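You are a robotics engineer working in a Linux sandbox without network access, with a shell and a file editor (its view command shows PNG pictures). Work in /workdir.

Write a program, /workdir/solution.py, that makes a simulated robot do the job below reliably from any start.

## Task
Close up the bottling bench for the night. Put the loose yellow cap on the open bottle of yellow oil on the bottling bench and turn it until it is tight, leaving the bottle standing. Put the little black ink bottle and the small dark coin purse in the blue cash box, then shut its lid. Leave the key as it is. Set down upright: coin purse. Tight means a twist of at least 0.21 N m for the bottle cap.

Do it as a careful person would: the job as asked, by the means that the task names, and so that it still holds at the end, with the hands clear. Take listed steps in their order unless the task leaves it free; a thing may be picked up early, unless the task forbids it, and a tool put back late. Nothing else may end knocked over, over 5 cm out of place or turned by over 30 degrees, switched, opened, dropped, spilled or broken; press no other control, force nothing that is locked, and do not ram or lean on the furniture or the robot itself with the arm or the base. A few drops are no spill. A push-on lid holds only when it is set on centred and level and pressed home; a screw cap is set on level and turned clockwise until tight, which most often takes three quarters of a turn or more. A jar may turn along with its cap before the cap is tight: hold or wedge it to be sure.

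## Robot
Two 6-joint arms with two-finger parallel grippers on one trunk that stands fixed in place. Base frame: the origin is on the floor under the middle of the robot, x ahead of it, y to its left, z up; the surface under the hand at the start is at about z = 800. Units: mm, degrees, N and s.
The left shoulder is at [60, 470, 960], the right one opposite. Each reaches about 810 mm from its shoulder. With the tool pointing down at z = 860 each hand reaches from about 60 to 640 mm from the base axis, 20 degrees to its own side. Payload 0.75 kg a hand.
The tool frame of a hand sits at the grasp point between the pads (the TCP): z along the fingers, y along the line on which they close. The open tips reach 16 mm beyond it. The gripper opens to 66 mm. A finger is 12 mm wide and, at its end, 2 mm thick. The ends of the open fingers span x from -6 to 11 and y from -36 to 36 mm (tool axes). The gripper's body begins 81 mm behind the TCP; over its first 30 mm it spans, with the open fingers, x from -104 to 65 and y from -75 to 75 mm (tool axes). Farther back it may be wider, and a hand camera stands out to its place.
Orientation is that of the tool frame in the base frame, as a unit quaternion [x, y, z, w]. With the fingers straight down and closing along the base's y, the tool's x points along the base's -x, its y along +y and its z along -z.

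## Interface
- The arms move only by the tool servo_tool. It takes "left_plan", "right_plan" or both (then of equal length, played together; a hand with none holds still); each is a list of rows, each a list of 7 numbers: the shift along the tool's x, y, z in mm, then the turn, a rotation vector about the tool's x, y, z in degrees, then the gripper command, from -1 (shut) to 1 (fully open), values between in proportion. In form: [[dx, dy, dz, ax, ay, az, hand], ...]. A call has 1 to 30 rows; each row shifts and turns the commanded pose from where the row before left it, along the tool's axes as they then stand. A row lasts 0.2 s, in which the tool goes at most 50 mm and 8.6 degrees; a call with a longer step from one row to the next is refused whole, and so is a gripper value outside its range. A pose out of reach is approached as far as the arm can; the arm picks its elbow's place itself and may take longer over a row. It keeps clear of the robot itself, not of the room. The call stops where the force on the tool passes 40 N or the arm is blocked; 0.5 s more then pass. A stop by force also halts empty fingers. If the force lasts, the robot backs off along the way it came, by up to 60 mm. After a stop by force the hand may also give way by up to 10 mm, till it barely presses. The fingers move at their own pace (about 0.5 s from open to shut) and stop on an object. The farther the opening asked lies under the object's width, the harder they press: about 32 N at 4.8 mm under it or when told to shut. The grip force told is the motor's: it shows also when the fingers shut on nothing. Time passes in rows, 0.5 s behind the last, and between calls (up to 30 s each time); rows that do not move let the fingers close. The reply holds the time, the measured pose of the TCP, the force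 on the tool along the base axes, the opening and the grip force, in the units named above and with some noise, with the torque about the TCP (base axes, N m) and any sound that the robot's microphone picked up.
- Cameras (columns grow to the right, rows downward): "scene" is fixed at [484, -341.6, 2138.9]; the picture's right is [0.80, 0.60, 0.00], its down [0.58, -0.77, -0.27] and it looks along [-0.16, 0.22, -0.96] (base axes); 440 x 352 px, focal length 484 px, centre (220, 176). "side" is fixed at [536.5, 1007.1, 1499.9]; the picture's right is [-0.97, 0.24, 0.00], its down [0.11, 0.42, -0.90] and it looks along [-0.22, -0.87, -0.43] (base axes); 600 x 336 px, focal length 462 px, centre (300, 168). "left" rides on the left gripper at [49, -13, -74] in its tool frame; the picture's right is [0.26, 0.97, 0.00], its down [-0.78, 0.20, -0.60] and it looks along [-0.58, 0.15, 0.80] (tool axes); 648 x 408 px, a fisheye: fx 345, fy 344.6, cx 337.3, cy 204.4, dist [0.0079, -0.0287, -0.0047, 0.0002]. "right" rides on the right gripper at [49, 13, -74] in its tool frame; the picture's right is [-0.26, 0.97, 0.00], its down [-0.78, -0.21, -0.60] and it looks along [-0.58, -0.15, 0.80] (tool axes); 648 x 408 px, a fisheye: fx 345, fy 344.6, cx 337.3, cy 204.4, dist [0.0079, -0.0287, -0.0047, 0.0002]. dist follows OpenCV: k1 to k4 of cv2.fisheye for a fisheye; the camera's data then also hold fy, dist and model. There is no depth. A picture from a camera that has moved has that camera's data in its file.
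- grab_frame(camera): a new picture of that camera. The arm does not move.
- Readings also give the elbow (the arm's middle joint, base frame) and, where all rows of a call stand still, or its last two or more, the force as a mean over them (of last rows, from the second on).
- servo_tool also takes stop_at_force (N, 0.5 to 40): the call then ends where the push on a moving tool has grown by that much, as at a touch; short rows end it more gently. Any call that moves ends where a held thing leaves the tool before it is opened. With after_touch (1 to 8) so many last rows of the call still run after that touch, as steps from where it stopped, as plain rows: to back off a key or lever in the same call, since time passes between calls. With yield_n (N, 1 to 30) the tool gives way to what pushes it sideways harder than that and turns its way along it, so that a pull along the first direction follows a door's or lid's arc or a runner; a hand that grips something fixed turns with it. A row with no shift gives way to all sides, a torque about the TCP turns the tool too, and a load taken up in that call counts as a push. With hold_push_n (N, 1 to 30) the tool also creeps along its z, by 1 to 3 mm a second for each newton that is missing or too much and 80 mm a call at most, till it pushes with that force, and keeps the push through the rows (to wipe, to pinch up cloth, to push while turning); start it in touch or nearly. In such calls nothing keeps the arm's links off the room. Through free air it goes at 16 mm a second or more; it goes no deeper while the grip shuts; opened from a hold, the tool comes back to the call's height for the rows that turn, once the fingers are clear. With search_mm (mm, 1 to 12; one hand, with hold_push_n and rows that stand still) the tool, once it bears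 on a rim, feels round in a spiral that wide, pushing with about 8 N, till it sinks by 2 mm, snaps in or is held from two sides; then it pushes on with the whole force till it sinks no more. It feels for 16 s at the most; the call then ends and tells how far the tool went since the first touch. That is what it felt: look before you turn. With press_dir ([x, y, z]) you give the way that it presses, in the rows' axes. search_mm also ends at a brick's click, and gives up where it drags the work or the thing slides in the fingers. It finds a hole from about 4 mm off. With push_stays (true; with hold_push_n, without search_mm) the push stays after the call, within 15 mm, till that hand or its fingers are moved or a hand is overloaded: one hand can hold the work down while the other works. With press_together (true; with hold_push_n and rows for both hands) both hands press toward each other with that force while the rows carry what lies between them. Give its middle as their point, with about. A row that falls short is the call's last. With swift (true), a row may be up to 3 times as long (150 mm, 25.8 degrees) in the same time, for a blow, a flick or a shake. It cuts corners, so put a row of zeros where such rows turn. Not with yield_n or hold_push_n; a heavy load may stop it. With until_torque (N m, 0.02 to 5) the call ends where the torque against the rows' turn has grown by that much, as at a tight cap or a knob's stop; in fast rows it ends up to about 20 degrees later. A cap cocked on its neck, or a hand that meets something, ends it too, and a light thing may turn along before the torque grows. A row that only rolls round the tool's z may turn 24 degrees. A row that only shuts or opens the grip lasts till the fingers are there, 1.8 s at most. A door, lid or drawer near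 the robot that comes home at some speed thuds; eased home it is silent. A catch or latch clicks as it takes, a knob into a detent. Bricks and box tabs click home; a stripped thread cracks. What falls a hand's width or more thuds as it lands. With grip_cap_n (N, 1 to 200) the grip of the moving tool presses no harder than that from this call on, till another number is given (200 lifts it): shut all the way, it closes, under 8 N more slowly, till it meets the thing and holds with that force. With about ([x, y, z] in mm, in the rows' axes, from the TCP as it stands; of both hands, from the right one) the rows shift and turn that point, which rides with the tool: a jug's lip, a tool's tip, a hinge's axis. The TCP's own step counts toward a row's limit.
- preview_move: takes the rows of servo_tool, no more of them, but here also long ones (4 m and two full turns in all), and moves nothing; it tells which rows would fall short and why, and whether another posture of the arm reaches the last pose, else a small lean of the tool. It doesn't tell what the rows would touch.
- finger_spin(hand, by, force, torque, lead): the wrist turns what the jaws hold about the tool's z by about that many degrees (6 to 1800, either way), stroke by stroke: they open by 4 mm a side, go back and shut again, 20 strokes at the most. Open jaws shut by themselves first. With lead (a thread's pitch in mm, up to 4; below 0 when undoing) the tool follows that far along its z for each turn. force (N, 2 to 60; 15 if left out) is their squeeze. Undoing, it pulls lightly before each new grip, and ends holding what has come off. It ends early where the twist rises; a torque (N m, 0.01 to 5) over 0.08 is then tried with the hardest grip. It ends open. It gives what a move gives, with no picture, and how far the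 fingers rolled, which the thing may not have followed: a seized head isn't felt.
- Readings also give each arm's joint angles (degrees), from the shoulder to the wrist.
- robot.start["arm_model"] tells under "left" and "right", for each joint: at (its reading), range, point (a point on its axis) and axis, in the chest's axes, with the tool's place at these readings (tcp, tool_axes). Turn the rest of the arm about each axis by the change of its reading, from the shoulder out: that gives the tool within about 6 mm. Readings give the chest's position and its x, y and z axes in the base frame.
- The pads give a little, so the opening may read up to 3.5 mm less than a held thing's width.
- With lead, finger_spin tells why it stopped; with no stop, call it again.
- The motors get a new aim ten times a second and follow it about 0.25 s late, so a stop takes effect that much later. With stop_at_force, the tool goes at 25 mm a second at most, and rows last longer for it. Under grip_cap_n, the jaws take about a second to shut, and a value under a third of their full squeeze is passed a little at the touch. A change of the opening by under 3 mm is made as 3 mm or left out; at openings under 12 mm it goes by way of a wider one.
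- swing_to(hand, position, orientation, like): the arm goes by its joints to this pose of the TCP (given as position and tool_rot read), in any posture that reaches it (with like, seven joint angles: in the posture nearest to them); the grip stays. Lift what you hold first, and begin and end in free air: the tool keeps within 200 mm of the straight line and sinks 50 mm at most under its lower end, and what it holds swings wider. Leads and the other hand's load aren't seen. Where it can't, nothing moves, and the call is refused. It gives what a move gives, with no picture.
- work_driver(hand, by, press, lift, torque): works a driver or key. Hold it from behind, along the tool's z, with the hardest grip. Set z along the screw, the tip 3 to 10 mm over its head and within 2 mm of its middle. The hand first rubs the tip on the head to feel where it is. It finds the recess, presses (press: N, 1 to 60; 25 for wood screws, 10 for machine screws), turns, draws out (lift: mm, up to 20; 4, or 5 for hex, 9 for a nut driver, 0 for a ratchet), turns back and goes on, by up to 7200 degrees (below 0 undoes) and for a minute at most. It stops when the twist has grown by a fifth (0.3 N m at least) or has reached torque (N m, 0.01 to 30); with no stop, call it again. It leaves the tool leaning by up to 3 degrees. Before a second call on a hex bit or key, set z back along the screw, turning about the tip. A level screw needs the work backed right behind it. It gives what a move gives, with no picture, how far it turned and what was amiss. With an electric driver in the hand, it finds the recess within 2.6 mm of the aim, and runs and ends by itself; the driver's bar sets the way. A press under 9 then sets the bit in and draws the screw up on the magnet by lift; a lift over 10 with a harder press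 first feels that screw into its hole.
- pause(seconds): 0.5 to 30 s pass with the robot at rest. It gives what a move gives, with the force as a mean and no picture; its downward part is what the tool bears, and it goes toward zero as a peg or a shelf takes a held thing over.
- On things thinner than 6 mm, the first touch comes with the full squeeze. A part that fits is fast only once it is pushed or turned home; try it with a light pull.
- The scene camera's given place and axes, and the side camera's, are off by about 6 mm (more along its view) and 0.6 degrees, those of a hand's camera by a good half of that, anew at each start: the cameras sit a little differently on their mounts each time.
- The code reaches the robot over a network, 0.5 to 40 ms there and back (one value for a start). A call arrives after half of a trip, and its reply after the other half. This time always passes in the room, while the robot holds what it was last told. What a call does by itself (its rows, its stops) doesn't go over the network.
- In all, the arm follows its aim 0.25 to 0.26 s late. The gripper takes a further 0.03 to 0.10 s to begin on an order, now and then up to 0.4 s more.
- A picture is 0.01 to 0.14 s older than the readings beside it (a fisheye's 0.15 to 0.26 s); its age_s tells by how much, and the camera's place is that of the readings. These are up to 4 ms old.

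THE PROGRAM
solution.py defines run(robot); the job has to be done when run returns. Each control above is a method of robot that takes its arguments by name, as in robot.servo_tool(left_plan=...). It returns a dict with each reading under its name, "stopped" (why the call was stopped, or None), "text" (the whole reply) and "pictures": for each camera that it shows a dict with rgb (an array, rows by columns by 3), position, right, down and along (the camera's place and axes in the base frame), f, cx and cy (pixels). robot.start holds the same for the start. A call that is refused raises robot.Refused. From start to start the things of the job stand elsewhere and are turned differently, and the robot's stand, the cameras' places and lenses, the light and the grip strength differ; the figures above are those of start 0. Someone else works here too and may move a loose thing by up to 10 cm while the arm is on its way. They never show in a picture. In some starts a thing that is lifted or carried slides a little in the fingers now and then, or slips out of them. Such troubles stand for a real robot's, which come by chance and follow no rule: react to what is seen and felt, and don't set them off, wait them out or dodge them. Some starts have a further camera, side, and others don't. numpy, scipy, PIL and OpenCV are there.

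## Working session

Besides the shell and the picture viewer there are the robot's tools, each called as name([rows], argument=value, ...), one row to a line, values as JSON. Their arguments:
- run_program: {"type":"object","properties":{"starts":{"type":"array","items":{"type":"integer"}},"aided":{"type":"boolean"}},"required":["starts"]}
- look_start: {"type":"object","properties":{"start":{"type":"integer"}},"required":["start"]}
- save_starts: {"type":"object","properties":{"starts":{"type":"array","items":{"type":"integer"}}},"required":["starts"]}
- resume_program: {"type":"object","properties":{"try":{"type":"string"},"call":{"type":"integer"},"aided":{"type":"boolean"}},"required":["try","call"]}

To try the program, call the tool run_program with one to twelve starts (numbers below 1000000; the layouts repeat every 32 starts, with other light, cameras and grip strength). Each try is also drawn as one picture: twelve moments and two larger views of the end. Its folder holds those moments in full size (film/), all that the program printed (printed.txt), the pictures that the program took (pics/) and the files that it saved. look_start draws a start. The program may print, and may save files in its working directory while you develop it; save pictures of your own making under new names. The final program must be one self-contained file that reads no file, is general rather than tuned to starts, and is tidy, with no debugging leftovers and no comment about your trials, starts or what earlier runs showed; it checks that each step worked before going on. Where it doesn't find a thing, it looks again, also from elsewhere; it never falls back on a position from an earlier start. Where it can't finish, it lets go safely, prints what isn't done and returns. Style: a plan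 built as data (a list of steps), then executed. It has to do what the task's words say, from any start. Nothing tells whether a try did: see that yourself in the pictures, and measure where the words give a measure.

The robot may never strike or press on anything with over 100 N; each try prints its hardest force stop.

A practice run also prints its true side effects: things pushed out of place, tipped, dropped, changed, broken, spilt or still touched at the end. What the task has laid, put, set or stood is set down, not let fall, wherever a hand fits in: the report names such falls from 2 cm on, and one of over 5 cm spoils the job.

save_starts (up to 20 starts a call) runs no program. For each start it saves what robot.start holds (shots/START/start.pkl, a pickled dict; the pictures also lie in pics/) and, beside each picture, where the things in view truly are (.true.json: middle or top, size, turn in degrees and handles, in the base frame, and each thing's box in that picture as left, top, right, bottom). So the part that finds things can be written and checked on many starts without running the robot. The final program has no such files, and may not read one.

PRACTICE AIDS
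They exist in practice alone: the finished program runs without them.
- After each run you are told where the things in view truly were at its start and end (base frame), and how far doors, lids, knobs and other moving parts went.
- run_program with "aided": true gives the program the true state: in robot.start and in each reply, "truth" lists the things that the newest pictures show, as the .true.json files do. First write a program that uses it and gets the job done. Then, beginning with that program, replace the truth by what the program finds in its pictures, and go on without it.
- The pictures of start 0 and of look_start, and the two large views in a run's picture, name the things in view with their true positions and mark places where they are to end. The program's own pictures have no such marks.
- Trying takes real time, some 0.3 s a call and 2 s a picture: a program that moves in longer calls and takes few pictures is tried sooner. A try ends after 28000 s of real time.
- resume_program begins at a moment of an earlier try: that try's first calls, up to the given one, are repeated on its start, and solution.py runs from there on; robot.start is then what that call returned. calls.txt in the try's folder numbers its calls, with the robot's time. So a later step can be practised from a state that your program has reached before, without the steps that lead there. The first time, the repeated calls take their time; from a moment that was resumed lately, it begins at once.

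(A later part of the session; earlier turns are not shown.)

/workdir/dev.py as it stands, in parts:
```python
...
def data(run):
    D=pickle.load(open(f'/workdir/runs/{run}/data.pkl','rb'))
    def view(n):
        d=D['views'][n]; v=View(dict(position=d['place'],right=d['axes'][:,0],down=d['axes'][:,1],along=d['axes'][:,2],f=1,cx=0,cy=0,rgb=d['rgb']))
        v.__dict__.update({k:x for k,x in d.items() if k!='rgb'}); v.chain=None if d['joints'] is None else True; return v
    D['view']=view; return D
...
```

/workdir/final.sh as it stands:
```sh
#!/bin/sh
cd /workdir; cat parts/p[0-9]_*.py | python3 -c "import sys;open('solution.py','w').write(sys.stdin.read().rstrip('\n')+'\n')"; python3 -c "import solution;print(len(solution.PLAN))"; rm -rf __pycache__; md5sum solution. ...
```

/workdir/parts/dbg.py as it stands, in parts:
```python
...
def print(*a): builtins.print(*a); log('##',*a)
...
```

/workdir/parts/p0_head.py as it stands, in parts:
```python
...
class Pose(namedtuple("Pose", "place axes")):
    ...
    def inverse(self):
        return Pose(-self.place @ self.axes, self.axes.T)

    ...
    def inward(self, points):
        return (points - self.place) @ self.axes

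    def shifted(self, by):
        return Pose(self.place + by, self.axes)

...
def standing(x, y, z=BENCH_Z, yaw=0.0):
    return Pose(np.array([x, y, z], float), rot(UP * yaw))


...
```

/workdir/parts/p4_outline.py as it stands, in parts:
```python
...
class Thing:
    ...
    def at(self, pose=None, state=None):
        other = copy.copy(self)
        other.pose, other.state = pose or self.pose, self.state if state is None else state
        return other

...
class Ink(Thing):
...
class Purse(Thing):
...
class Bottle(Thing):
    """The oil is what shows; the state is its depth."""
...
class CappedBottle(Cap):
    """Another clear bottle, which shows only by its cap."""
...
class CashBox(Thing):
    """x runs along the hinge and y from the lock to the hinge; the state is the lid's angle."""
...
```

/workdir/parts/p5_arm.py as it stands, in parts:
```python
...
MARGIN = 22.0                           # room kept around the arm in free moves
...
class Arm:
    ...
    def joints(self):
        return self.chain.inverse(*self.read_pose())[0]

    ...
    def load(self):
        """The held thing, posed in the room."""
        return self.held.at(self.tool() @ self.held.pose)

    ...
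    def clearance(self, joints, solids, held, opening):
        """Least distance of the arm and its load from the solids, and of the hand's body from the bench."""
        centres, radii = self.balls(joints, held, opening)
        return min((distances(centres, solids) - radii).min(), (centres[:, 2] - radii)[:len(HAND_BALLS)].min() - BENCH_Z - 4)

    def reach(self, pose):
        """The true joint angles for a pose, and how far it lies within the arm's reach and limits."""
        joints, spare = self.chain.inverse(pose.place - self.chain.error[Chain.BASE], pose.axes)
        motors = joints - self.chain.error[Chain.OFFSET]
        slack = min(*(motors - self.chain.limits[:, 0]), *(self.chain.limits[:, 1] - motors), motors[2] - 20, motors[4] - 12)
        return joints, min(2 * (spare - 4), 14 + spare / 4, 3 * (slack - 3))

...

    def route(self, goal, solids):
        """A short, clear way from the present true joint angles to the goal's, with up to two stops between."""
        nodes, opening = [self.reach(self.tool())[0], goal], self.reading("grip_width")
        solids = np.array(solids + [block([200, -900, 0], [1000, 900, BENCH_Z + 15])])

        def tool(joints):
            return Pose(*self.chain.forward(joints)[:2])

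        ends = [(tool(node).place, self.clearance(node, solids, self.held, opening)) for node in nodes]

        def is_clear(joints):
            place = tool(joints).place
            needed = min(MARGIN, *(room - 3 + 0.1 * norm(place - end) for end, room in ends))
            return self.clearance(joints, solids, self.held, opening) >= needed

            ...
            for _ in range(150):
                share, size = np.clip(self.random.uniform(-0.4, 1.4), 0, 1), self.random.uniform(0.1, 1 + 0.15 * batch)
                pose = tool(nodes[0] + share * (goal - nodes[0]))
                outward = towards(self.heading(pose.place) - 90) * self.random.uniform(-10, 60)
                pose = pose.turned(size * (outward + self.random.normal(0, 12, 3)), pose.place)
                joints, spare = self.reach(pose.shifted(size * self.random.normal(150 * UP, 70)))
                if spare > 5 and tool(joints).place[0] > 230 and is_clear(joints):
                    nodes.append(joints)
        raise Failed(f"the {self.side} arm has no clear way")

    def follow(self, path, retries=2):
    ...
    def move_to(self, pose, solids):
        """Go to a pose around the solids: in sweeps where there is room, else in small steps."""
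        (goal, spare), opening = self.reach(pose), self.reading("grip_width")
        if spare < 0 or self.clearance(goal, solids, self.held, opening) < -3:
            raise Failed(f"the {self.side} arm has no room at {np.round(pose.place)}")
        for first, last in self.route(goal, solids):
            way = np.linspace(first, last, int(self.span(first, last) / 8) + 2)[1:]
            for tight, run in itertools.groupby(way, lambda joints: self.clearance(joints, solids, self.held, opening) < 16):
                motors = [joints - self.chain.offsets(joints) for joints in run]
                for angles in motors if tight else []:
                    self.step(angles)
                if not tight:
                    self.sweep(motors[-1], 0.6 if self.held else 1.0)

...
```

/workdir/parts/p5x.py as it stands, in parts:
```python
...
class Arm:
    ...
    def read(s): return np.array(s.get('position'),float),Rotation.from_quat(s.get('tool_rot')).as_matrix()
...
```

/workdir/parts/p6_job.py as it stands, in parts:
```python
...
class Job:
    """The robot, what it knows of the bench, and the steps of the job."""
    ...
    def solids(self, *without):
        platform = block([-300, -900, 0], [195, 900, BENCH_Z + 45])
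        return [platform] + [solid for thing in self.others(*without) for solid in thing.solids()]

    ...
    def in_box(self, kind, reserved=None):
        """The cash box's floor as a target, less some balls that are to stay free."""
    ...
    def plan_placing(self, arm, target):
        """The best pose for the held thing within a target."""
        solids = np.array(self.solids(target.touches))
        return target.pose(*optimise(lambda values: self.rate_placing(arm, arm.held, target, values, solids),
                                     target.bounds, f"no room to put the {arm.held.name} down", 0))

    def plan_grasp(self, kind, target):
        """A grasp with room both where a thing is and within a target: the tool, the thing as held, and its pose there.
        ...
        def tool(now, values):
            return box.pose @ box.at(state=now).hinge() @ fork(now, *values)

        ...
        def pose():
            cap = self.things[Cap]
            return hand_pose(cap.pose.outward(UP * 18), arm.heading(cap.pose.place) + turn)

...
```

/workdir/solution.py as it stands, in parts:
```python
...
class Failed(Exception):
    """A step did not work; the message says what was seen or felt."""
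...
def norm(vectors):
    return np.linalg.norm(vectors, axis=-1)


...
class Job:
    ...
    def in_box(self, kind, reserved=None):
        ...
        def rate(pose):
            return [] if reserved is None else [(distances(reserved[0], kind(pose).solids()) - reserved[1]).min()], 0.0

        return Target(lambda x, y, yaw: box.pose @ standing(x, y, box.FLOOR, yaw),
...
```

```bash
cd /workdir && ls runs/054_start330615/pics/*.png | xargs -n1 basename | tr '\n' ' ' | cut -c330-; echo; ls runs/048_start5026/pics/*.png | xargs -n1 basename | tr '\n' ' ' | cut -c330-; echo; ls runs/054_start225694/pics/*.png | xargs -n1 basename | tail -14| tr '\n' ' '; echo; ls runs/054_start591357/pics/*.png | xargs -n1 basename | tail -4| tr '\n' ' '
```

```text
_right.png 088_right.png 124_right.png 139_right.png 143_right.png 196_right.png 201_right.png 206_right.png 246_right.png 253_left.png 263_left.png 272_left.png 276_left.png 306_left.png 320_left.png 330_left.png 339_left.png 344_left.png 346_left.png 376_left.png 383_scene.png 386_right.png 388_right.png 390_right.png 392_right.png 394_right.png 396_right.png 398_right.png 400_right.png 405_left.png 407_left.png 409_left.png 411_left.png 413_left.png 415_left.png 417_left.png 419_left.png 429_left.png 438_left.png 448_left.png 452_left.png 484_left.png 562_right.png 566_left.png 568_scene.png 

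_right.png 081_right.png 115_right.png 130_right.png 136_right.png 190_right.png 194_right.png 201_right.png 241_right.png 252_left.png 261_left.png 273_left.png 279_left.png 311_left.png 328_left.png 338_left.png 347_left.png 352_left.png 354_left.png 383_left.png 388_scene.png 391_right.png 393_right.png 395_right.png 397_right.png 399_right.png 401_right.png 403_right.png 405_right.png 410_left.png 412_left.png 414_left.png 416_left.png 418_left.png 420_left.png 422_left.png 424_left.png 433_left.png 442_left.png 451_left.png 457_left.png 487_left.png 556_right.png 559_left.png 561_scene.png 

331_scene.png 338_left.png 347_left.png 358_left.png 364_left.png 392_left.png 404_left.png 413_left.png 422_left.png 427_left.png 457_left.png 536_right.png 539_left.png 541_scene.png 
559_left.png 627_right.png 630_left.png 632_scene.png 
```

```bash
cd /workdir && python3 - <<'E'
import glob,cv2,numpy as np,json
fs=['054_start591357/pics/627_right','054_start591357/pics/632_scene','054_start225694/pics/392_left','054_start330615/pics/339_left','054_start330615/pics/344_left','054_start330615/pics/376_left','048_start5026/pics/347_left','048_start5026/pics/352_left','048_start5026/pics/383_left']
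ims=[]
for f in fs:
    j=json.load(open('runs/'+f+'.json')); print(f,j['position'],j['along'])
    im=cv2.resize(cv2.imread('runs/'+f+'.png'),(480,310)); im=np.uint8(255*(im/255)**0.7); cv2.putText(im,f[9:].replace('/pics/',' '),(5,18),0,0.6,(0,255,255),2); ims.append(im)
cv2.imwrite('v/chk054.png',np.vstack([np.hstack(ims[k:k+3]) for k in (0,3,6)]))
E
```

```text
054_start591357/pics/627_right [384.6, -377.6, 1168.2] [0.1457, 0.5956, -0.7899]
054_start591357/pics/632_scene [588.3, -246.7, 1978.2] [-0.246, 0.023, -0.969]
054_start225694/pics/392_left [303.7, -82.3, 899.8] [0.9385, -0.0513, -0.3415]
054_start330615/pics/339_left [371.0, 354.6, 945.2] [-0.5808, -0.1495, -0.8002]
054_start330615/pics/344_left [343.5, 366.8, 1156.5] [-0.5877, -0.154, -0.7943]
054_start330615/pics/376_left [444.4, 417.6, 945.5] [-0.5507, -0.2218, -0.8046]
048_start5026/pics/347_left [403.6, 226.9, 947.6] [-0.057, 0.5762, -0.8153]
048_start5026/pics/352_left [368.3, 245.8, 1159.3] [-0.0587, 0.5559, -0.8291]
048_start5026/pics/383_left [354.0, 392.0, 945.7] [0.5856, 0.1164, -0.8022]
```

View /workdir/v/chk054.png

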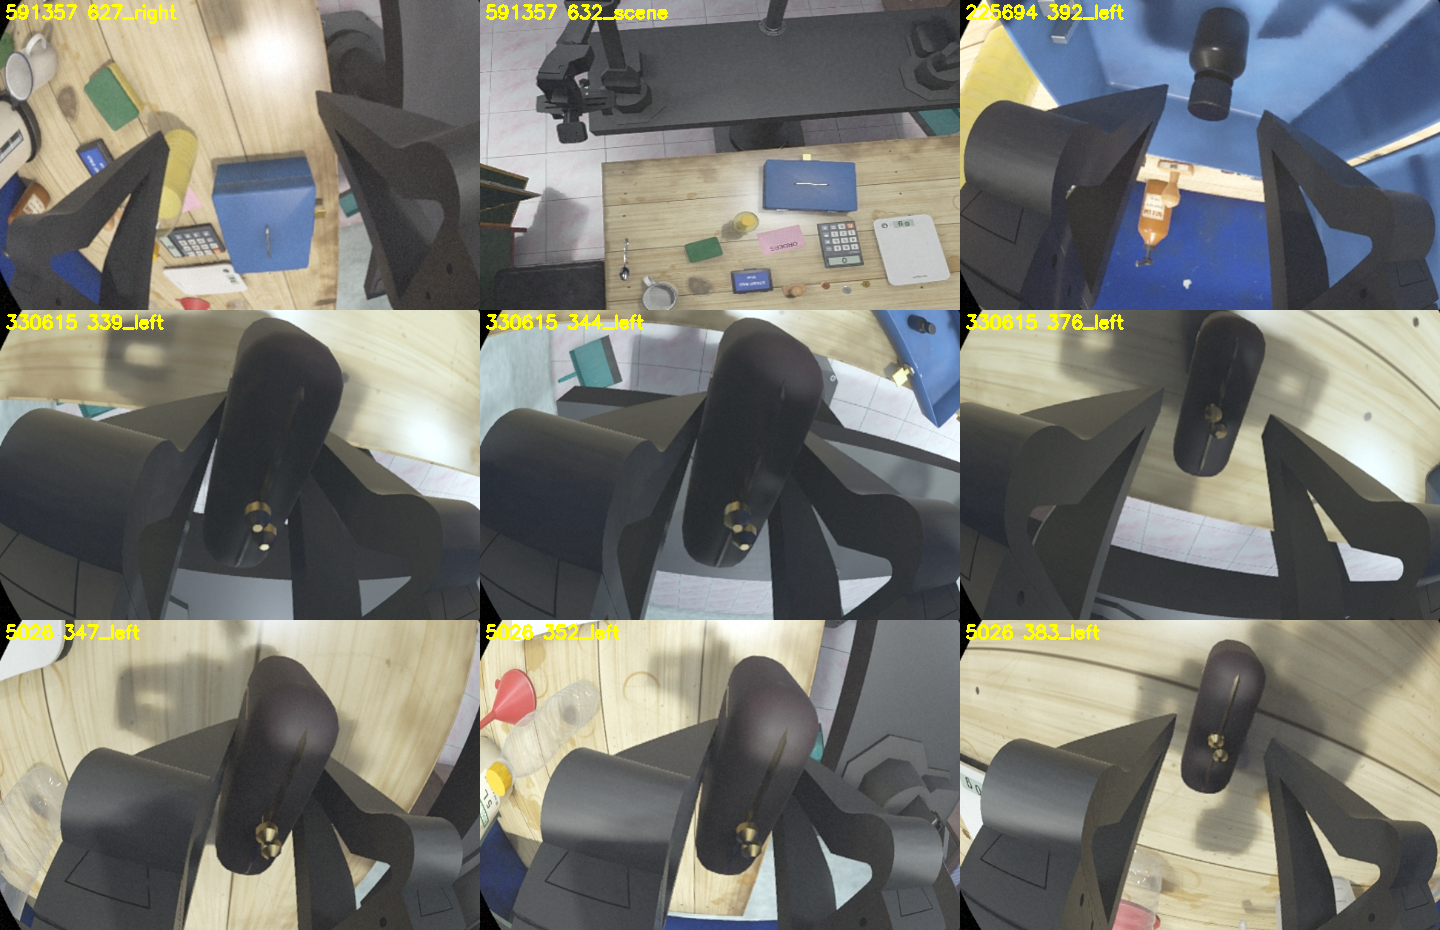

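```bash
cd /workdir && nproc && cat > t54.py <<'E'
import os
os.environ['OMP_NUM_THREADS']='1'; os.environ['OPENBLAS_NUM_THREADS']='1'
import pickle,sys,time,numpy as np,glob,types
from multiprocessing import Pool
S=types.ModuleType('S'); exec(''.join(open(f).read() for f in sorted(glob.glob('parts/p[0-9]_*.py'))),S.__dict__)
S.cv2.setNumThreads(1)
start=pickle.load(open('runs/049_start5026/data.pkl','rb'))['start']
CASES=dict(a=dict(box=(371,-20,-80),oil=(283,-325),ink=(376,-55),purse=(400,275,-99),cb=(590,370)),
           b=dict(box=(395,34,-124),oil=(492,-300),ink=(401,81),purse=(325,342,177),cb=(640,470)))
def one(a):
    name,seed=a; c=CASES[name]; r=np.random.default_rng(seed)
    j=S.Job(types.SimpleNamespace(start=start)); arm=j.arms[1]; arm.random=r
    e=lambda s=2:r.normal(0,s)
    j.things[S.CashBox]=S.CashBox(S.standing(c['box'][0]+e(),c['box'][1]+e(),yaw=c['box'][2]+e(1))).at(state=76)
    j.things[S.Bottle]=S.Bottle(S.standing(*c['oil'])); j.things[S.CappedBottle]=S.CappedBottle(S.standing(*c['cb']))
    j.things[S.Ink]=S.Ink(S.standing(c['ink'][0]+e(6),c['ink'][1]+e(6),804)); j.things[S.Purse]=S.Purse(S.standing(*c['purse'][:2],yaw=c['purse'][2]))
    T=j.in_box(S.Purse); tool,held,_=j.plan_grasp(S.Purse,T); arm.held=held; p=tool.shifted(S.UP*45)
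    arm.reply=dict(left_position=p.place,left_tool_rot=S.Rotation.from_matrix(p.axes).as_quat(),left_grip_width=24.)
    goal=j.plan_placing(arm,T); over=T.way(goal)[0]@held.pose.inverse(); g=arm.reach(over)[0]; t=time.time()
    try:
        way=arm.route(g,j.solids()); ok='%d legs least %.0f'%(len(way),min(arm.clearance(q,j.solids(),held,24.) for f,l in way for q in np.linspace(f,l,80)))
    except S.Failed: ok='FAIL'
    return name,seed,ok,'%.0fs'%(time.time()-t),'room %.0f'%arm.clearance(g,j.solids(),held,24.),np.int32(j.things[S.CashBox].pose.inward(goal.place)[:2]),np.int32(arm.joints()[3:]),np.int32(g[3:])
if __name__=='__main__':
    with Pool(int(sys.argv[1])) as P:
        R=P.map(one,[(n,s) for n in CASES for s in range(20)],1)
    for x in R:
        if x[2]=='FAIL' or int(x[3][:-1])>=4: print(*x)
    print(len(R),sum(x[2]=='FAIL' for x in R))
E
time python3 t54.py $(nproc)
```

```text
2
a 4 3 legs least 23 9s room 24 [-50 -17] [  0  57 110] [   0   74 -112]
a 5 3 legs least 22 4s room 23 [-47 -18] [  0  57 109] [   0   75 -110]
a 7 3 legs least 23 5s room 25 [-51 -21] [  0  57 110] [   0   74 -113]
a 14 3 legs least 22 4s room 23 [-51 -19] [  0  57 -69] [   0   75 -114]
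a 16 3 legs least 23 11s room 23 [-49 -17] [  0  57 110] [   0   74 -112]
b 7 3 legs least 23 9s room 24 [ 46 -22] [ 0 51 22] [   0   78 -157]
b 12 2 legs least 22 6s room 23 [ 50 -21] [ 0 53 21] [   0   75 -150]
b 14 FAIL 14s room 24 [ 50 -20] [ 0 50 22] [   0   79 -156]
b 15 2 legs least 23 4s room 23 [ 52 -22] [ 0 51 22] [   0   78 -158]
b 16 3 legs least 22 5s room 23 [ 48 -20] [ 0 51 22] [   0   79 -152]
b 18 3 legs least 22 4s room 22 [ 45 -21] [ 0 52 22] [   0   77 -155]
b 19 FAIL 13s room 24 [ 52 -15] [ 0 51 22] [   0   80 -148]
40 2
real	3m50.437s
user	7m24.620s
sys	0m0.179s
```

```bash
cd /workdir && cp -r parts old/parts_054 && python3 - <<'E'
p='parts/p5_arm.py'; s=open(p).read()
def rep(a,b):
    global s
    assert s.count(a)==1,a
    s=s.replace(a,b)
rep('''    def route(self, goal, solids):
        """A short, clear way from the present true joint angles to the goal's, with up to two stops between."""''',
'''    def route(self, goal, solids, margin):
        """A short way from the present true joint angles to the goal's that keeps a margin: up to three legs, or none."""''')
rep("needed = min(MARGIN, *(room - 3 + 0.1 * norm(place - end) for end, room in ends))",
    "needed = min(margin, *(room - 3 + margin * norm(place - end) / 220 for end, room in ends))")
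rep('''        raise Failed(f"the {self.side} arm has no clear way")
''','''        return []
''')
rep('''        for first, last in self.route(goal, solids):
''','''        legs = self.route(goal, solids, MARGIN) or self.route(goal, solids, 0.7 * MARGIN)
        if not legs:
            raise Failed(f"the {self.side} arm has no clear way")
        for first, last in legs:
''')
open(p,'w').write(s)
t=open('t54.py').read().replace("way=arm.route(g,j.solids());","way=arm.route(g,j.solids(),22.) or arm.route(g,j.solids(),15.4);").replace("except S.Failed:","except ValueError:")
open('t54.py','w').write(t)
E
python3 t54.py 2 | tail -8; ./final.sh; grep -n "\.route(" solution.py; awk 'length>125' solution.py | wc -l
```

```text
b 3 3 legs least 22 4s room 23 [ 45 -22] [ 0 50 22] [   0   80 -155]
b 7 3 legs least 23 10s room 24 [ 46 -22] [ 0 51 22] [   0   78 -157]
b 12 2 legs least 22 7s room 23 [ 50 -21] [ 0 53 21] [   0   75 -150]
b 14 2 legs least 16 15s room 24 [ 50 -20] [ 0 50 22] [   0   79 -156]
b 15 2 legs least 23 5s room 23 [ 52 -22] [ 0 51 22] [   0   78 -158]
b 16 3 legs least 22 4s room 23 [ 48 -20] [ 0 51 22] [   0   79 -152]
b 19 2 legs least 21 13s room 24 [ 52 -15] [ 0 51 22] [   0   80 -148]
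40 0
10
2923c960c9def7f0690587e1c7f7e872  solution.py
1130:        legs = self.route(goal, solids, MARGIN) or self.route(goal, solids, 0.7 * MARGIN)
0
```

run_program(starts=[751186,330271,395342,881397,609986])

```text
start 751186: the program ran to its end; ended at 642 s after 460 calls; force stops 0; side effects: none; picture: runs/055_start751186/film.png
truly, at the start (base frame, mm): oil bottle middle [418.0, -185.0, 912.0], turned -92.0 degrees; coin purse middle [400.0, 206.0, 832.0], turned -111.0 degrees; cash box top [459.0, 66.0, 804.0], turned -179.0 degrees; ink bottle middle [550.0, 230.0, 824.0], turned -90.0 degrees; cash box lid middle [460.0, -21.0, 945.0], turned to 76.0 degrees (shut 0.0, open 105.0); cash box key middle [454.0, 155.0, 830.0], turned to 90.0 degrees (shut 0.0, open 90.0); cash box middle [459.0, 65.0, 829.0], turned -179.0 degrees; bottle cap middle [470.0, -300.0, 807.0], turned -90.0 degrees; lid middle [550.0, 230.0, 845.0], turned -90.0 degrees
truly, at the end (base frame, mm): oil bottle middle [412.0, -188.0, 912.0], turned -152.0 degrees; coin purse middle [411.0, 61.0, 836.0], turned -93.0 degrees; cash box top [459.0, 66.0, 804.0], turned -179.0 degrees; ink bottle middle [491.0, 84.0, 828.0], turned -177.0 degrees; cash box lid middle [459.0, 67.0, 877.0], turned to -0.0 degrees (shut 0.0, open 105.0); bottle cap middle [412.0, -188.0, 1020.0], turned 91.0 degrees
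truly, parts that move: cash box lid turns from 0 (shut) to 105 (open) degrees: 76 at the start, -0 to 76 on the way, -0 at the end; cash box key turns from 0 (shut) to 90 (open) degrees: 90 at the start, 90 to 90 on the way, 90 at the end; ink pad lid turns from 0 (shut) to 150 (open) degrees: -0 at the start, -0 to -0 on the way, -0 at the end; kitchen scale tare button slides from 0 (shut) to 2 (open) mm: -0 at the start, -0 to -0 on the way, -0 at the end; clear key slides from 0 (shut) to 2 (open) mm: -0 at the start, -0 to -0 on the way, -0 at the end; 1 key slides from 0 (shut) to 2 (open) mm: -0 at the start, -0 to -0 on the way, -0 at the end; 0 key slides from 0 (shut) to 2 (open) mm: -0 at the start, -0 to -0 on the way, -0 at the end; 4 key slides from 0 (shut) to 2 (open) mm: -0 at the start, -0 to -0 on the way, -0 at the end
The cap is tight, at 0.29 N m.
The bench is closed up.

start 330271: the program ran to its end; ended at 688 s after 482 calls; force stops 0; side effects: none; picture: runs/055_start330271/film.png
truly, at the start (base frame, mm): oil bottle middle [507.0, -350.0, 912.0], turned 167.0 degrees; coin purse middle [312.0, 213.0, 832.0], turned 115.0 degrees; cash box top [421.0, 8.0, 804.0], turned 95.0 degrees; ink bottle middle [500.0, 230.0, 824.0], turned -90.0 degrees; cash box lid middle [335.0, 0.0, 945.0], turned to 76.0 degrees (shut 0.0, open 105.0); cash box middle [421.0, 8.0, 829.0], turned 95.0 degrees; cash box key middle [509.0, 20.0, 830.0], turned to 90.0 degrees (shut 0.0, open 90.0); lid middle [500.0, 230.0, 845.0], turned -90.0 degrees; bottle cap middle [420.0, -300.0, 807.0], turned -90.0 degrees; clear key middle [592.0, 66.0, 817.0], slid to -0.0 (shut 0.0, open 2.0); 0 key middle [592.0, 42.0, 817.0],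 slid to -0.0 (shut 0.0, open 2.0); equals key middle [592.0, 18.0, 817.0], slid to -0.0 (shut 0.0, open 2.0)
truly, at the end (base frame, mm): oil bottle middle [505.0, -354.0, 912.0], turned 158.0 degrees; coin purse middle [419.0, 49.0, 836.0], turned 57.0 degrees; cash box top [421.0, 8.0, 804.0], turned 95.0 degrees; ink bottle middle [417.0, -31.0, 828.0], turned -106.0 degrees; cash box lid middle [422.0, 8.0, 877.0], turned to -0.0 degrees (shut 0.0, open 105.0); bottle cap middle [505.0, -354.0, 1020.0], turned 154.0 degrees; bottle cap middle [640.0, 420.0, 1020.0], turned 30.0 degrees
truly, parts that move: cash box lid turns from 0 (shut) to 105 (open) degrees: 76 at the start, -0 to 105 on the way, -0 at the end; cash box key turns from 0 (shut) to 90 (open) degrees: 90 at the start, 90 to 90 on the way, 90 at the end; clear key slides from 0 (shut) to 2 (open) mm: -0 at the start, -0 to -0 on the way, -0 at the end; 0 key slides from 0 (shut) to 2 (open) mm: -0 at the start, -0 to -0 on the way, -0 at the end; equals key slides from 0 (shut) to 2 (open) mm: -0 at the start, -0 to -0 on the way, -0 at the end; plus key slides from 0 (shut) to 2 (open) mm: -0 at the start, -0 to -0 on the way, -0 at the end; ink pad lid turns from 0 (shut) to 150 (open) degrees: -0 at the start, -0 to -0 on the way, -0 at the end; kitchen scale tare button slides from 0 (shut) to 2 (open) mm: -0 at the start, -0 to -0 on the way, -0 at the end
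The cap is tight, at 0.26 N m.
The bench is closed up.

start 395342: the program ran to its end; ended at 604 s after 426 calls; force stops 0; side effects: none; picture: runs/055_start395342/film.png
truly, at the start (base frame, mm): oil bottle middle [378.0, -183.0, 912.0], turned -94.0 degrees; coin purse middle [307.0, 230.0, 832.0], turned -96.0 degrees; cash box top [416.0, 22.0, 804.0], turned 172.0 degrees; ink bottle middle [500.0, 230.0, 824.0], turned -90.0 degrees; cash box lid middle [405.0, -64.0, 945.0], turned to 76.0 degrees (shut 0.0, open 105.0); cash box key middle [424.0, 110.0, 830.0], turned to 90.0 degrees (shut 0.0, open 90.0); cash box middle [416.0, 21.0, 829.0], turned 172.0 degrees; lid middle [500.0, 230.0, 845.0], turned -90.0 degrees; bottle cap middle [420.0, -300.0, 807.0], turned -90.0 degrees
truly, at the end (base frame, mm): oil bottle middle [377.0, -186.0, 912.0], turned -107.0 degrees; coin purse middle [368.0, 45.0, 836.0], turned -91.0 degrees; cash box top [416.0, 22.0, 804.0], turned 173.0 degrees; ink bottle middle [450.0, 39.0, 828.0], turned 17.0 degrees; cash box lid middle [416.0, 23.0, 877.0], turned to -0.0 degrees (shut 0.0, open 105.0); bottle cap middle [377.0, -186.0, 1020.0], turned 133.0 degrees; bottle cap middle [640.0, 420.0, 1020.0], turned 30.0 degrees
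truly, parts that move: cash box lid turns from 0 (shut) to 105 (open) degrees: 76 at the start, -0 to 76 on the way, -0 at the end; cash box key turns from 0 (shut) to 90 (open) degrees: 90 at the start, 90 to 90 on the way, 90 at the end; ink pad lid turns from 0 (shut) to 150 (open) degrees: -0 at the start, -0 to -0 on the way, -0 at the end; kitchen scale tare button slides from 0 (shut) to 2 (open) mm: -0 at the start, -0 to -0 on the way, -0 at the end; clear key slides from 0 (shut) to 2 (open) mm: -0 at the start, -0 to -0 on the way, -0 at the end; 1 key slides from 0 (shut) to 2 (open) mm: -0 at the start, -0 to -0 on the way, -0 at the end; 0 key slides from 0 (shut) to 2 (open) mm: -0 at the start, -0 to -0 on the way, -0 at the end; 4 key slides from 0 (shut) to 2 (open) mm: -0 at the start, -0 to -0 on the way, -0 at the end
The cap is tight, at 0.24 N m.
The bench is closed up.

start 881397: the program ran to its end; ended at 748 s after 503 calls; force stops 0; side effects: none; picture: runs/055_start881397/film.png
truly, at the start (base frame, mm): oil bottle middle [501.0, -360.0, 912.0], turned 106.0 degrees; coin purse middle [412.0, 262.0, 832.0], turned -41.0 degrees; cash box top [381.0, -35.0, 804.0], turned 81.0 degrees; ink bottle middle [500.0, 230.0, 824.0], turned -90.0 degrees; cash box lid middle [296.0, -21.0, 945.0], turned to 76.0 degrees (shut 0.0, open 105.0); cash box middle [380.0, -35.0, 829.0], turned 81.0 degrees; cash box key middle [469.0, -45.0, 830.0], turned to 90.0 degrees (shut 0.0, open 90.0); lid middle [500.0, 230.0, 845.0], turned -90.0 degrees; bottle cap middle [420.0, -300.0, 807.0], turned -90.0 degrees; clear key middle [592.0, 66.0, 817.0], slid to -0.0 (shut 0.0, open 2.0); 0 key middle [592.0, 42.0,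 817.0], slid to -0.0 (shut 0.0, open 2.0); equals key middle [592.0, 18.0, 817.0], slid to -0.0 (shut 0.0, open 2.0); plus key middle [592.0, -6.0, 817.0], slid to -0.0 (shut 0.0, open 2.0)
truly, at the end (base frame, mm): oil bottle middle [492.0, -362.0, 912.0], turned 60.0 degrees; coin purse middle [375.0, 13.0, 836.0], turned -20.0 degrees; cash box top [381.0, -35.0, 804.0], turned 81.0 degrees; ink bottle middle [380.0, -70.0, 828.0], turned -43.0 degrees; cash box lid middle [382.0, -35.0, 877.0], turned to -0.0 degrees (shut 0.0, open 105.0); bottle cap middle [492.0, -362.0, 1020.0], turned 115.0 degrees; bottle cap middle [640.0, 420.0, 1020.0], turned 30.0 degrees
truly, parts that move: cash box lid turns from 0 (shut) to 105 (open) degrees: 76 at the start, -0 to 105 on the way, -0 at the end; cash box key turns from 0 (shut) to 90 (open) degrees: 90 at the start, 90 to 90 on the way, 90 at the end; clear key slides from 0 (shut) to 2 (open) mm: -0 at the start, -0 to -0 on the way, -0 at the end; 0 key slides from 0 (shut) to 2 (open) mm: -0 at the start, -0 to -0 on the way, -0 at the end; equals key slides from 0 (shut) to 2 (open) mm: -0 at the start, -0 to -0 on the way, -0 at the end; plus key slides from 0 (shut) to 2 (open) mm: -0 at the start, -0 to -0 on the way, -0 at the end; ink pad lid turns from 0 (shut) to 150 (open) degrees: -0 at the start, -0 to -0 on the way, -0 at the end; kitchen scale tare button slides from 0 (shut) to 2 (open) mm: -0 at the start, -0 to -0 on the way, -0 at the end
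The cap is tight, at 0.25 N m.
The bench is closed up.

start 609986: the program ran to its end; ended at 620 s after 412 calls; force stops 0; side effects: none; picture: runs/055_start609986/film.png
truly, at the start (base frame, mm): oil bottle middle [287.0, -323.0, 912.0], turned -159.0 degrees; coin purse middle [400.0, 275.0, 832.0], turned -99.0 degrees; cash box top [371.0, -20.0, 804.0], turned -80.0 degrees; ink bottle middle [450.0, 180.0, 824.0], turned -90.0 degrees; cash box lid middle [456.0, -5.0, 945.0], turned to 76.0 degrees (shut 0.0, open 105.0); bottle cap middle [590.0, 370.0, 1020.0], turned 30.0 degrees; cash box key middle [285.0, -40.0, 830.0], turned to 90.0 degrees (shut 0.0, open 90.0); bottle cap middle [370.0, -350.0, 807.0], turned -90.0 degrees; cash box middle [371.0, -20.0, 829.0], turned -80.0 degrees; empty bottle middle [590.0, 370.0, 912.0], turned 30.0 degrees; plus key middle [542.0, -56.0, 817.0], slid to -0.0 (shut 0.0, open 2.0); index card middle [570.0, -180.0, 800.0], turned -81.0 degrees; equals key middle [542.0, -32.0, 817.0], slid to -0.0 (shut 0.0, open 2.0); measuring jug middle [600.0, 580.0, 872.0], turned -70.0 degrees; minus key middle [565.0, -56.0, 817.0], slid to -0.0 (shut 0.0, open 2.0); 0 key middle [542.0, -8.0, 817.0], slid to -0.0 (shut 0.0, open 2.0)
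truly, at the end (base frame, mm): oil bottle middle [290.0, -326.0, 912.0], turned -166.0 degrees; coin purse middle [342.0, 22.0, 836.0], turned 14.0 degrees; cash box top [371.0, -20.0, 804.0], turned -80.0 degrees; ink bottle middle [381.0, -55.0, 828.0], turned 39.0 degrees; cash box lid middle [370.0, -20.0, 877.0], turned to -0.0 degrees (shut 0.0, open 105.0); bottle cap middle [290.0, -326.0, 1020.0], turned 142.0 degrees; bottle cap middle [590.0, 370.0, 1020.0], turned 30.0 degrees; empty bottle middle [590.0, 370.0, 912.0], turned 30.0 degrees
truly, parts that move: cash box lid turns from 0 (shut) to 105 (open) degrees: 76 at the start, -0 to 76 on the way, -0 at the end; cash box key turns from 0 (shut) to 90 (open) degrees: 90 at the start, 90 to 90 on the way, 90 at the end; plus key slides from 0 (shut) to 2 (open) mm: -0 at the start, -0 to -0 on the way, -0 at the end; equals key slides from 0 (shut) to 2 (open) mm: -0 at the start, -0 to -0 on the way, -0 at the end; minus key slides from 0 (shut) to 2 (open) mm: -0 at the start, -0 to -0 on the way, -0 at the end; 0 key slides from 0 (shut) to 2 (open) mm: -0 at the start, -0 to -0 on the way, -0 at the end; ink pad lid turns from 0 (shut) to 150 (open) degrees: -0 at the start, -0 to -0 on the way, -0 at the end; times key slides from 0 (shut) to 2 (open) mm: -0 at the start, -0 to -0 on the way, -0 at the end
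The cap is tight, at 0.26 N m.
The bench is closed up.
```

run_program(starts=[211823,670939,765445,72608,407844])

```text
start 211823: the program ran to its end; ended at 601 s after 407 calls; force stops 0; side effects: none; picture: runs/056_start211823/film.png
truly, at the start (base frame, mm): oil bottle middle [381.0, -135.0, 912.0], turned 13.0 degrees; coin purse middle [370.0, 232.0, 832.0], turned -140.0 degrees; cash box top [338.0, 61.0, 804.0], turned 174.0 degrees; ink bottle middle [450.0, 230.0, 824.0], turned -90.0 degrees; cash box lid middle [328.0, -25.0, 945.0], turned to 76.0 degrees (shut 0.0, open 105.0); cash box key middle [344.0, 149.0, 830.0], turned to 90.0 degrees (shut 0.0, open 90.0); lid middle [450.0, 230.0, 845.0], turned -90.0 degrees; cash box middle [338.0, 61.0, 829.0], turned 174.0 degrees; bottle cap middle [590.0, 420.0, 1020.0], turned 30.0 degrees; bottle cap middle [370.0, -300.0, 807.0], turned -90.0 degrees; kitchen scale tare button middle [551.0, 162.0, 819.0], slid to -0.0 (shut 0.0, open 2.0); plus key middle [542.0, -6.0, 817.0], slid to -0.0 (shut 0.0, open 2.0); equals key middle [542.0, 18.0, 817.0], slid to -0.0 (shut 0.0, open 2.0); clear key middle [542.0, 66.0, 817.0], slid to -0.0 (shut 0.0, open 2.0); 0 key middle [542.0, 42.0, 817.0], slid to -0.0 (shut 0.0, open 2.0); minus key middle [565.0, -6.0, 817.0], slid to -0.0 (shut 0.0, open 2.0)
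truly, at the end (base frame, mm): oil bottle middle [379.0, -139.0, 912.0], turned -2.0 degrees; coin purse middle [288.0, 87.0, 836.0], turned -90.0 degrees; ink bottle middle [385.0, 67.0, 828.0], turned -1.0 degrees; cash box lid middle [338.0, 62.0, 877.0], turned to -0.0 degrees (shut 0.0, open 105.0); bottle cap middle [590.0, 420.0, 1020.0], turned 30.0 degrees; bottle cap middle [379.0, -139.0, 1020.0], turned 145.0 degrees; empty bottle middle [590.0, 420.0, 912.0], turned 30.0 degrees
truly, parts that move: cash box lid turns from 0 (shut) to 105 (open) degrees: 76 at the start, -0 to 76 on the way, -0 at the end; cash box key turns from 0 (shut) to 90 (open) degrees: 90 at the start, 90 to 90 on the way, 90 at the end; kitchen scale tare button slides from 0 (shut) to 2 (open) mm: -0 at the start, -0 to -0 on the way, -0 at the end; plus key slides from 0 (shut) to 2 (open) mm: -0 at the start, -0 to -0 on the way, -0 at the end; equals key slides from 0 (shut) to 2 (open) mm: -0 at the start, -0 to -0 on the way, -0 at the end; clear key slides from 0 (shut) to 2 (open) mm: -0 at the start, -0 to -0 on the way, -0 at the end; 0 key slides from 0 (shut) to 2 (open) mm: -0 at the start, -0 to -0 on the way, -0 at the end; minus key slides from 0 (shut) to 2 (open) mm: -0 at the start, -0 to -0 on the way, -0 at the end
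The cap is tight, at 0.26 N m.
The bench is closed up.

start 670939: the program ran to its end; ended at 787 s after 543 calls; force stops 0; side effects: none; picture: runs/056_start670939/film.png
truly, at the start (base frame, mm): oil bottle middle [528.0, -232.0, 912.0], turned 88.0 degrees; coin purse middle [361.0, 220.0, 832.0], turned 113.0 degrees; cash box top [413.0, 48.0, 804.0], turned -166.0 degrees; ink bottle middle [500.0, 230.0, 824.0], turned -90.0 degrees; cash box lid middle [434.0, -36.0, 945.0], turned to 76.0 degrees (shut 0.0, open 105.0); cash box key middle [387.0, 133.0, 830.0], turned to 90.0 degrees (shut 0.0, open 90.0); cash box middle [413.0, 48.0, 829.0], turned -166.0 degrees; lid middle [500.0, 230.0, 845.0], turned -90.0 degrees; clear key middle [592.0, 66.0, 817.0], slid to -0.0 (shut 0.0, open 2.0); 0 key middle [592.0, 42.0, 817.0], slid to -0.0 (shut 0.0, open 2.0)
truly, at the end (base frame, mm): oil bottle middle [528.0, -232.0, 912.0], turned 74.0 degrees; coin purse middle [362.0, 54.0, 836.0], turned -74.0 degrees; cash box top [414.0, 48.0, 804.0], turned -166.0 degrees; ink bottle middle [457.0, 75.0, 828.0], turned 86.0 degrees; cash box lid middle [413.0, 50.0, 877.0], turned to -0.0 degrees (shut 0.0, open 105.0); bottle cap middle [528.0, -232.0, 1020.0], turned -58.0 degrees; bottle cap middle [640.0, 420.0, 1020.0], turned 30.0 degrees
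truly, parts that move: cash box lid turns from 0 (shut) to 105 (open) degrees: 76 at the start, -0 to 76 on the way, -0 at the end; cash box key turns from 0 (shut) to 90 (open) degrees: 90 at the start, 90 to 90 on the way, 90 at the end; clear key slides from 0 (shut) to 2 (open) mm: -0 at the start, -0 to -0 on the way, -0 at the end; 0 key slides from 0 (shut) to 2 (open) mm: -0 at the start, -0 to -0 on the way, -0 at the end; ink pad lid turns from 0 (shut) to 150 (open) degrees: -0 at the start, -0 to -0 on the way, -0 at the end; plus key slides from 0 (shut) to 2 (open) mm: -0 at the start, -0 to -0 on the way, -0 at the end; minus key slides from 0 (shut) to 2 (open) mm: -0 at the start, -0 to -0 on the way, -0 at the end; kitchen scale tare button slides from 0 (shut) to 2 (open) mm: -0 at the start, -0 to -0 on the way, -0 at the end
The cap is tight, at 0.26 N m.
The bench is closed up.

start 765445: the program ran to its end; ended at 827 s after 582 calls; force stops 1, the hardest at 40 N; side effects: none; picture: runs/056_start765445/film.png
truly, at the start (base frame, mm): oil bottle middle [577.0, -212.0, 912.0], turned 162.0 degrees; coin purse middle [477.0, 212.0, 832.0], turned -178.0 degrees; cash box top [433.0, 24.0, 804.0], turned -113.0 degrees; ink bottle middle [550.0, 280.0, 824.0], turned -90.0 degrees; cash box lid middle [513.0, -9.0, 945.0], turned to 76.0 degrees (shut 0.0, open 105.0); cash box key middle [350.0, 54.0, 830.0], turned to 90.0 degrees (shut 0.0, open 90.0); cash box middle [433.0, 24.0, 829.0], turned -113.0 degrees; lid middle [550.0, 280.0, 845.0], turned -90.0 degrees
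truly, at the end (base frame, mm): oil bottle middle [579.0, -211.0, 912.0], turned 149.0 degrees; coin purse middle [435.0, 78.0, 836.0], turned -23.0 degrees; cash box top [433.0, 23.0, 804.0], turned -112.0 degrees; ink bottle middle [396.0, 10.0, 828.0], turned 46.0 degrees; cash box lid middle [432.0, 24.0, 877.0], turned to -0.0 degrees (shut 0.0, open 105.0)
truly, parts that move: cash box lid turns from 0 (shut) to 105 (open) degrees: 76 at the start, -0 to 76 on the way, -0 at the end; cash box key turns from 0 (shut) to 90 (open) degrees: 90 at the start, 90 to 90 on the way, 90 at the end; kitchen scale tare button slides from 0 (shut) to 2 (open) mm: -0 at the start, -0 to -0 on the way, -0 at the end; clear key slides from 0 (shut) to 2 (open) mm: -0 at the start, -0 to -0 on the way, -0 at the end; 1 key slides from 0 (shut) to 2 (open) mm: -0 at the start, -0 to -0 on the way, -0 at the end; 0 key slides from 0 (shut) to 2 (open) mm: -0 at the start, -0 to -0 on the way, -0 at the end; 4 key slides from 0 (shut) to 2 (open) mm: -0 at the start, -0 to -0 on the way, -0 at the end; 2 key slides from 0 (shut) to 2 (open) mm: -0 at the start, -0 to -0 on the way, -0 at the end
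The cap is tight, at 0.25 N m.
The bench is closed up.

start 72608: the program ran to its end; ended at 606 s after 406 calls; force stops 0; side effects: none; picture: runs/056_start72608/film.png
truly, at the start (base frame, mm): oil bottle middle [343.0, -203.0, 912.0], turned -93.0 degrees; coin purse middle [278.0, 117.0, 832.0], turned -82.0 degrees; cash box top [410.0, 20.0, 804.0], turned -90.0 degrees; ink bottle middle [450.0, 230.0, 824.0], turned -90.0 degrees; cash box lid middle [497.0, 20.0, 945.0], turned to 76.0 degrees (shut 0.0, open 105.0); cash box key middle [321.0, 16.0, 830.0], turned to 90.0 degrees (shut 0.0, open 90.0); cash box middle [411.0, 20.0, 829.0], turned -90.0 degrees; lid middle [450.0, 230.0, 845.0], turned -90.0 degrees; bottle cap middle [370.0, -300.0, 807.0], turned -90.0 degrees; clear key middle [542.0, 66.0, 817.0], slid to -0.0 (shut 0.0, open 2.0); 0 key middle [542.0, 42.0, 817.0], slid to -0.0 (shut 0.0, open 2.0); equals key middle [542.0, 18.0, 817.0], slid to -0.0 (shut 0.0, open 2.0); kitchen scale tare button middle [551.0, 162.0, 819.0], slid to -0.0 (shut 0.0, open 2.0); plus key middle [542.0, -6.0, 817.0], slid to -0.0 (shut 0.0, open 2.0); 1 key middle [565.0, 66.0, 817.0], slid to -0.0 (shut 0.0, open 2.0); 2 key middle [565.0, 42.0, 817.0], slid to -0.0 (shut 0.0, open 2.0)
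truly, at the end (base frame, mm): oil bottle middle [345.0, -205.0, 912.0], turned -105.0 degrees; coin purse middle [389.0, 79.0, 836.0], turned 18.0 degrees; cash box top [411.0, 20.0, 804.0], turned -91.0 degrees; ink bottle middle [395.0, -7.0, 828.0], turned -34.0 degrees; cash box lid middle [410.0, 20.0, 877.0], turned to -0.0 degrees (shut 0.0, open 105.0); bottle cap middle [345.0, -205.0, 1020.0], turned 126.0 degrees; bottle cap middle [590.0, 420.0, 1020.0], turned 30.0 degrees; empty bottle middle [590.0, 420.0, 912.0], turned 30.0 degrees
truly, parts that move: cash box lid turns from 0 (shut) to 105 (open) degrees: 76 at the start, -0 to 76 on the way, -0 at the end; cash box key turns from 0 (shut) to 90 (open) degrees: 90 at the start, 90 to 90 on the way, 90 at the end; clear key slides from 0 (shut) to 2 (open) mm: -0 at the start, -0 to -0 on the way, -0 at the end; 0 key slides from 0 (shut) to 2 (open) mm: -0 at the start, -0 to -0 on the way, -0 at the end; equals key slides from 0 (shut) to 2 (open) mm: -0 at the start, -0 to -0 on the way, -0 at the end; kitchen scale tare button slides from 0 (shut) to 2 (open) mm: -0 at the start, -0 to -0 on the way, -0 at the end; plus key slides from 0 (shut) to 2 (open) mm: -0 at the start, -0 to -0 on the way, -0 at the end; 1 key slides from 0 (shut) to 2 (open) mm: -0 at the start, -0 to -0 on the way, -0 at the end
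The cap is tight, at 0.27 N m.
The bench is closed up.

start 407844: the program ran to its end; ended at 727 s after 506 calls; force stops 0; side effects: none; picture: runs/056_start407844/film.png
truly, at the start (base frame, mm): oil bottle middle [439.0, -237.0, 912.0], turned 3.0 degrees; coin purse middle [380.0, 221.0, 832.0], turned 141.0 degrees; cash box top [403.0, -12.0, 804.0], turned -127.0 degrees; ink bottle middle [500.0, 230.0, 824.0], turned -90.0 degrees; cash box lid middle [472.0, -65.0, 945.0], turned to 76.0 degrees (shut 0.0, open 105.0); cash box key middle [330.0, 39.0, 830.0], turned to 90.0 degrees (shut 0.0, open 90.0); bottle cap middle [420.0, -300.0, 807.0], turned -90.0 degrees; cash box middle [403.0, -12.0, 829.0], turned -127.0 degrees; lid middle [500.0, 230.0, 845.0], turned -90.0 degrees
truly, at the end (base frame, mm): oil bottle middle [430.0, -245.0, 912.0], turned -78.0 degrees; coin purse middle [417.0, 45.0, 836.0], turned -35.0 degrees; cash box top [403.0, -12.0, 804.0], turned -127.0 degrees; ink bottle middle [363.0, -33.0, 828.0], turned -58.0 degrees; cash box lid middle [402.0, -11.0, 877.0], turned to -0.0 degrees (shut 0.0, open 105.0); bottle cap middle [430.0, -245.0, 1020.0], turned -178.0 degrees; bottle cap middle [640.0, 420.0, 1020.0], turned 30.0 degrees
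truly, parts that move: cash box lid turns from 0 (shut) to 105 (open) degrees: 76 at the start, -0 to 76 on the way, -0 at the end; cash box key turns from 0 (shut) to 90 (open) degrees: 90 at the start, 90 to 90 on the way, 90 at the end; ink pad lid turns from 0 (shut) to 150 (open) degrees: -0 at the start, -0 to -0 on the way, -0 at the end; kitchen scale tare button slides from 0 (shut) to 2 (open) mm: -0 at the start, -0 to -0 on the way, -0 at the end; clear key slides from 0 (shut) to 2 (open) mm: -0 at the start, -0 to -0 on the way, -0 at the end; 1 key slides from 0 (shut) to 2 (open) mm: -0 at the start, -0 to -0 on the way, -0 at the end; 0 key slides from 0 (shut) to 2 (open) mm: -0 at the start, -0 to -0 on the way, -0 at the end; 4 key slides from 0 (shut) to 2 (open) mm: -0 at the start, -0 to -0 on the way, -0 at the end
The cap is tight, at 0.23 N m.
The bench is closed up.
```

```bash
cd /workdir && python3 - <<'E'
import glob,cv2,numpy as np
ds=sorted(glob.glob('runs/05[56]_*'))
fs=[sorted(glob.glob(d+'/film/*.png'))[-1] for d in ds]
r=sorted(glob.glob('runs/056_start765445/pics/*_right.png')); fs+=[r[-1],r[-8]]
ims=[]
for f in fs:
    im=cv2.resize(cv2.imread(f),(380,290)); im=np.uint8(255*(im/255)**0.8); cv2.putText(im,f.split('/')[1][9:]+' '+f.split('/')[-1][:-4],(5,18),0,0.55,(0,255,255),2); ims.append(im)
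cv2.imwrite('v/ends.png',np.vstack([np.hstack(ims[k:k+4]) for k in (0,4,8)]))
E
for d in runs/05[56]_*; do cmp $d/solution.py solution.py; done; md5sum solution.py; grep -n "print(" solution.py | cut -c1-100; grep -c "pickle\|\"truth\"\|/workdir" solution.py
```

```text
2923c960c9def7f0690587e1c7f7e872  solution.py
1720:                print(f"The cap is tight, at {self.twist_reached():.2f} N m.")
1814:            print(f"Trying to {step.name}: {mishap}.")
1824:    print("Not done: " + "; ".join(step.name for step in undone) + "." if undone else "The benc
0
```

View /workdir/v/ends.png

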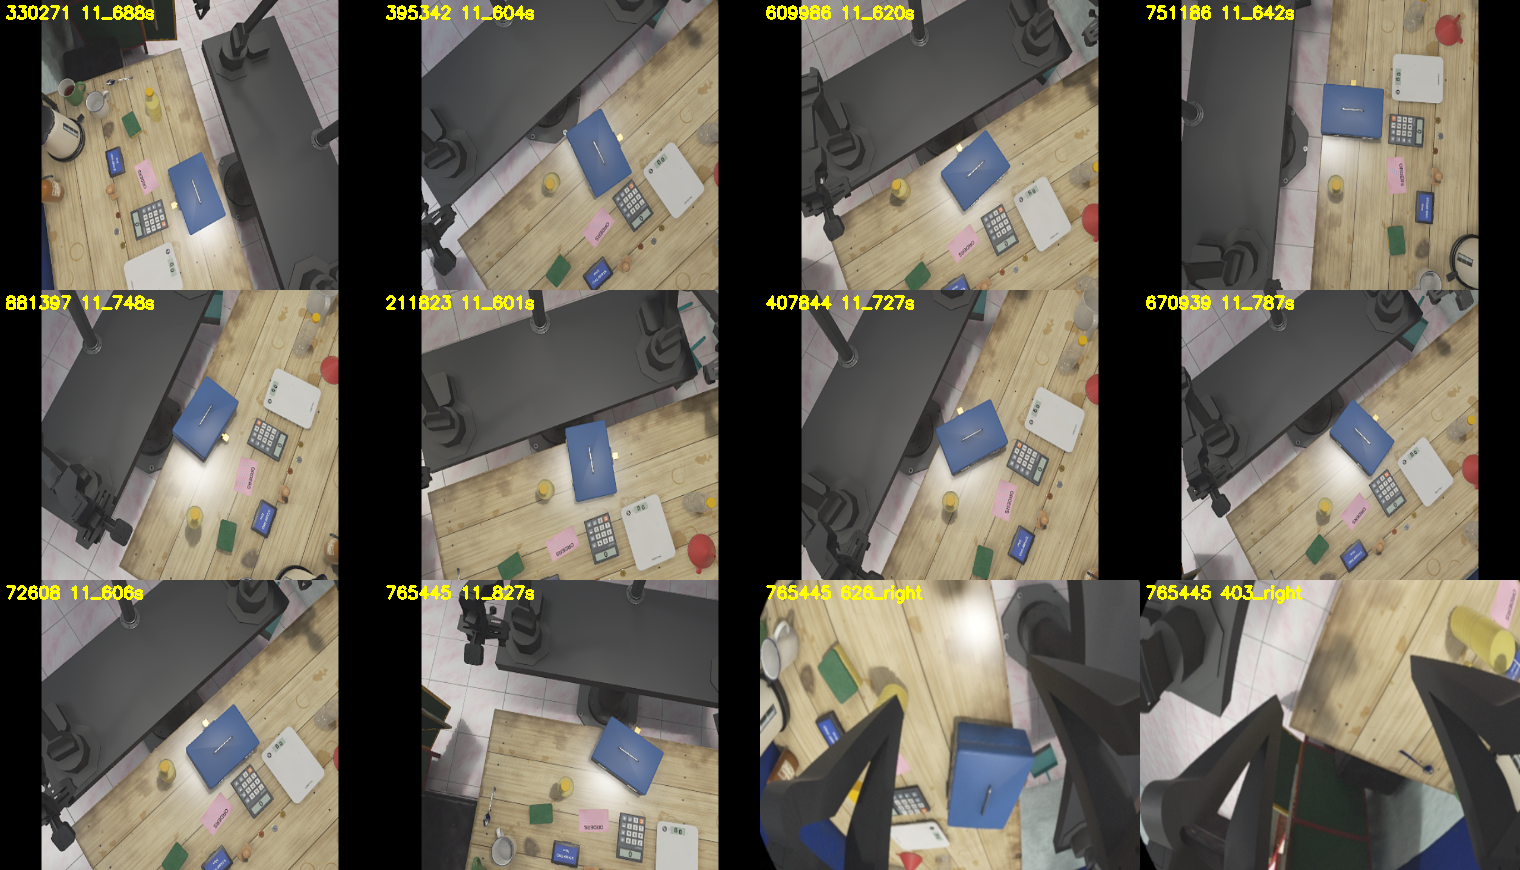

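```bash
cd /workdir && python3 - <<'E'
import glob,cv2,numpy as np
r=sorted(glob.glob('runs/056_start765445/pics/*_right.png'))
cv2.imwrite('v/c765445.png',np.hstack([cv2.resize(cv2.imread(f),(430,270)) for f in (r[-7],r[-6],r[-3])]))
E
```

```text
(no output)
```

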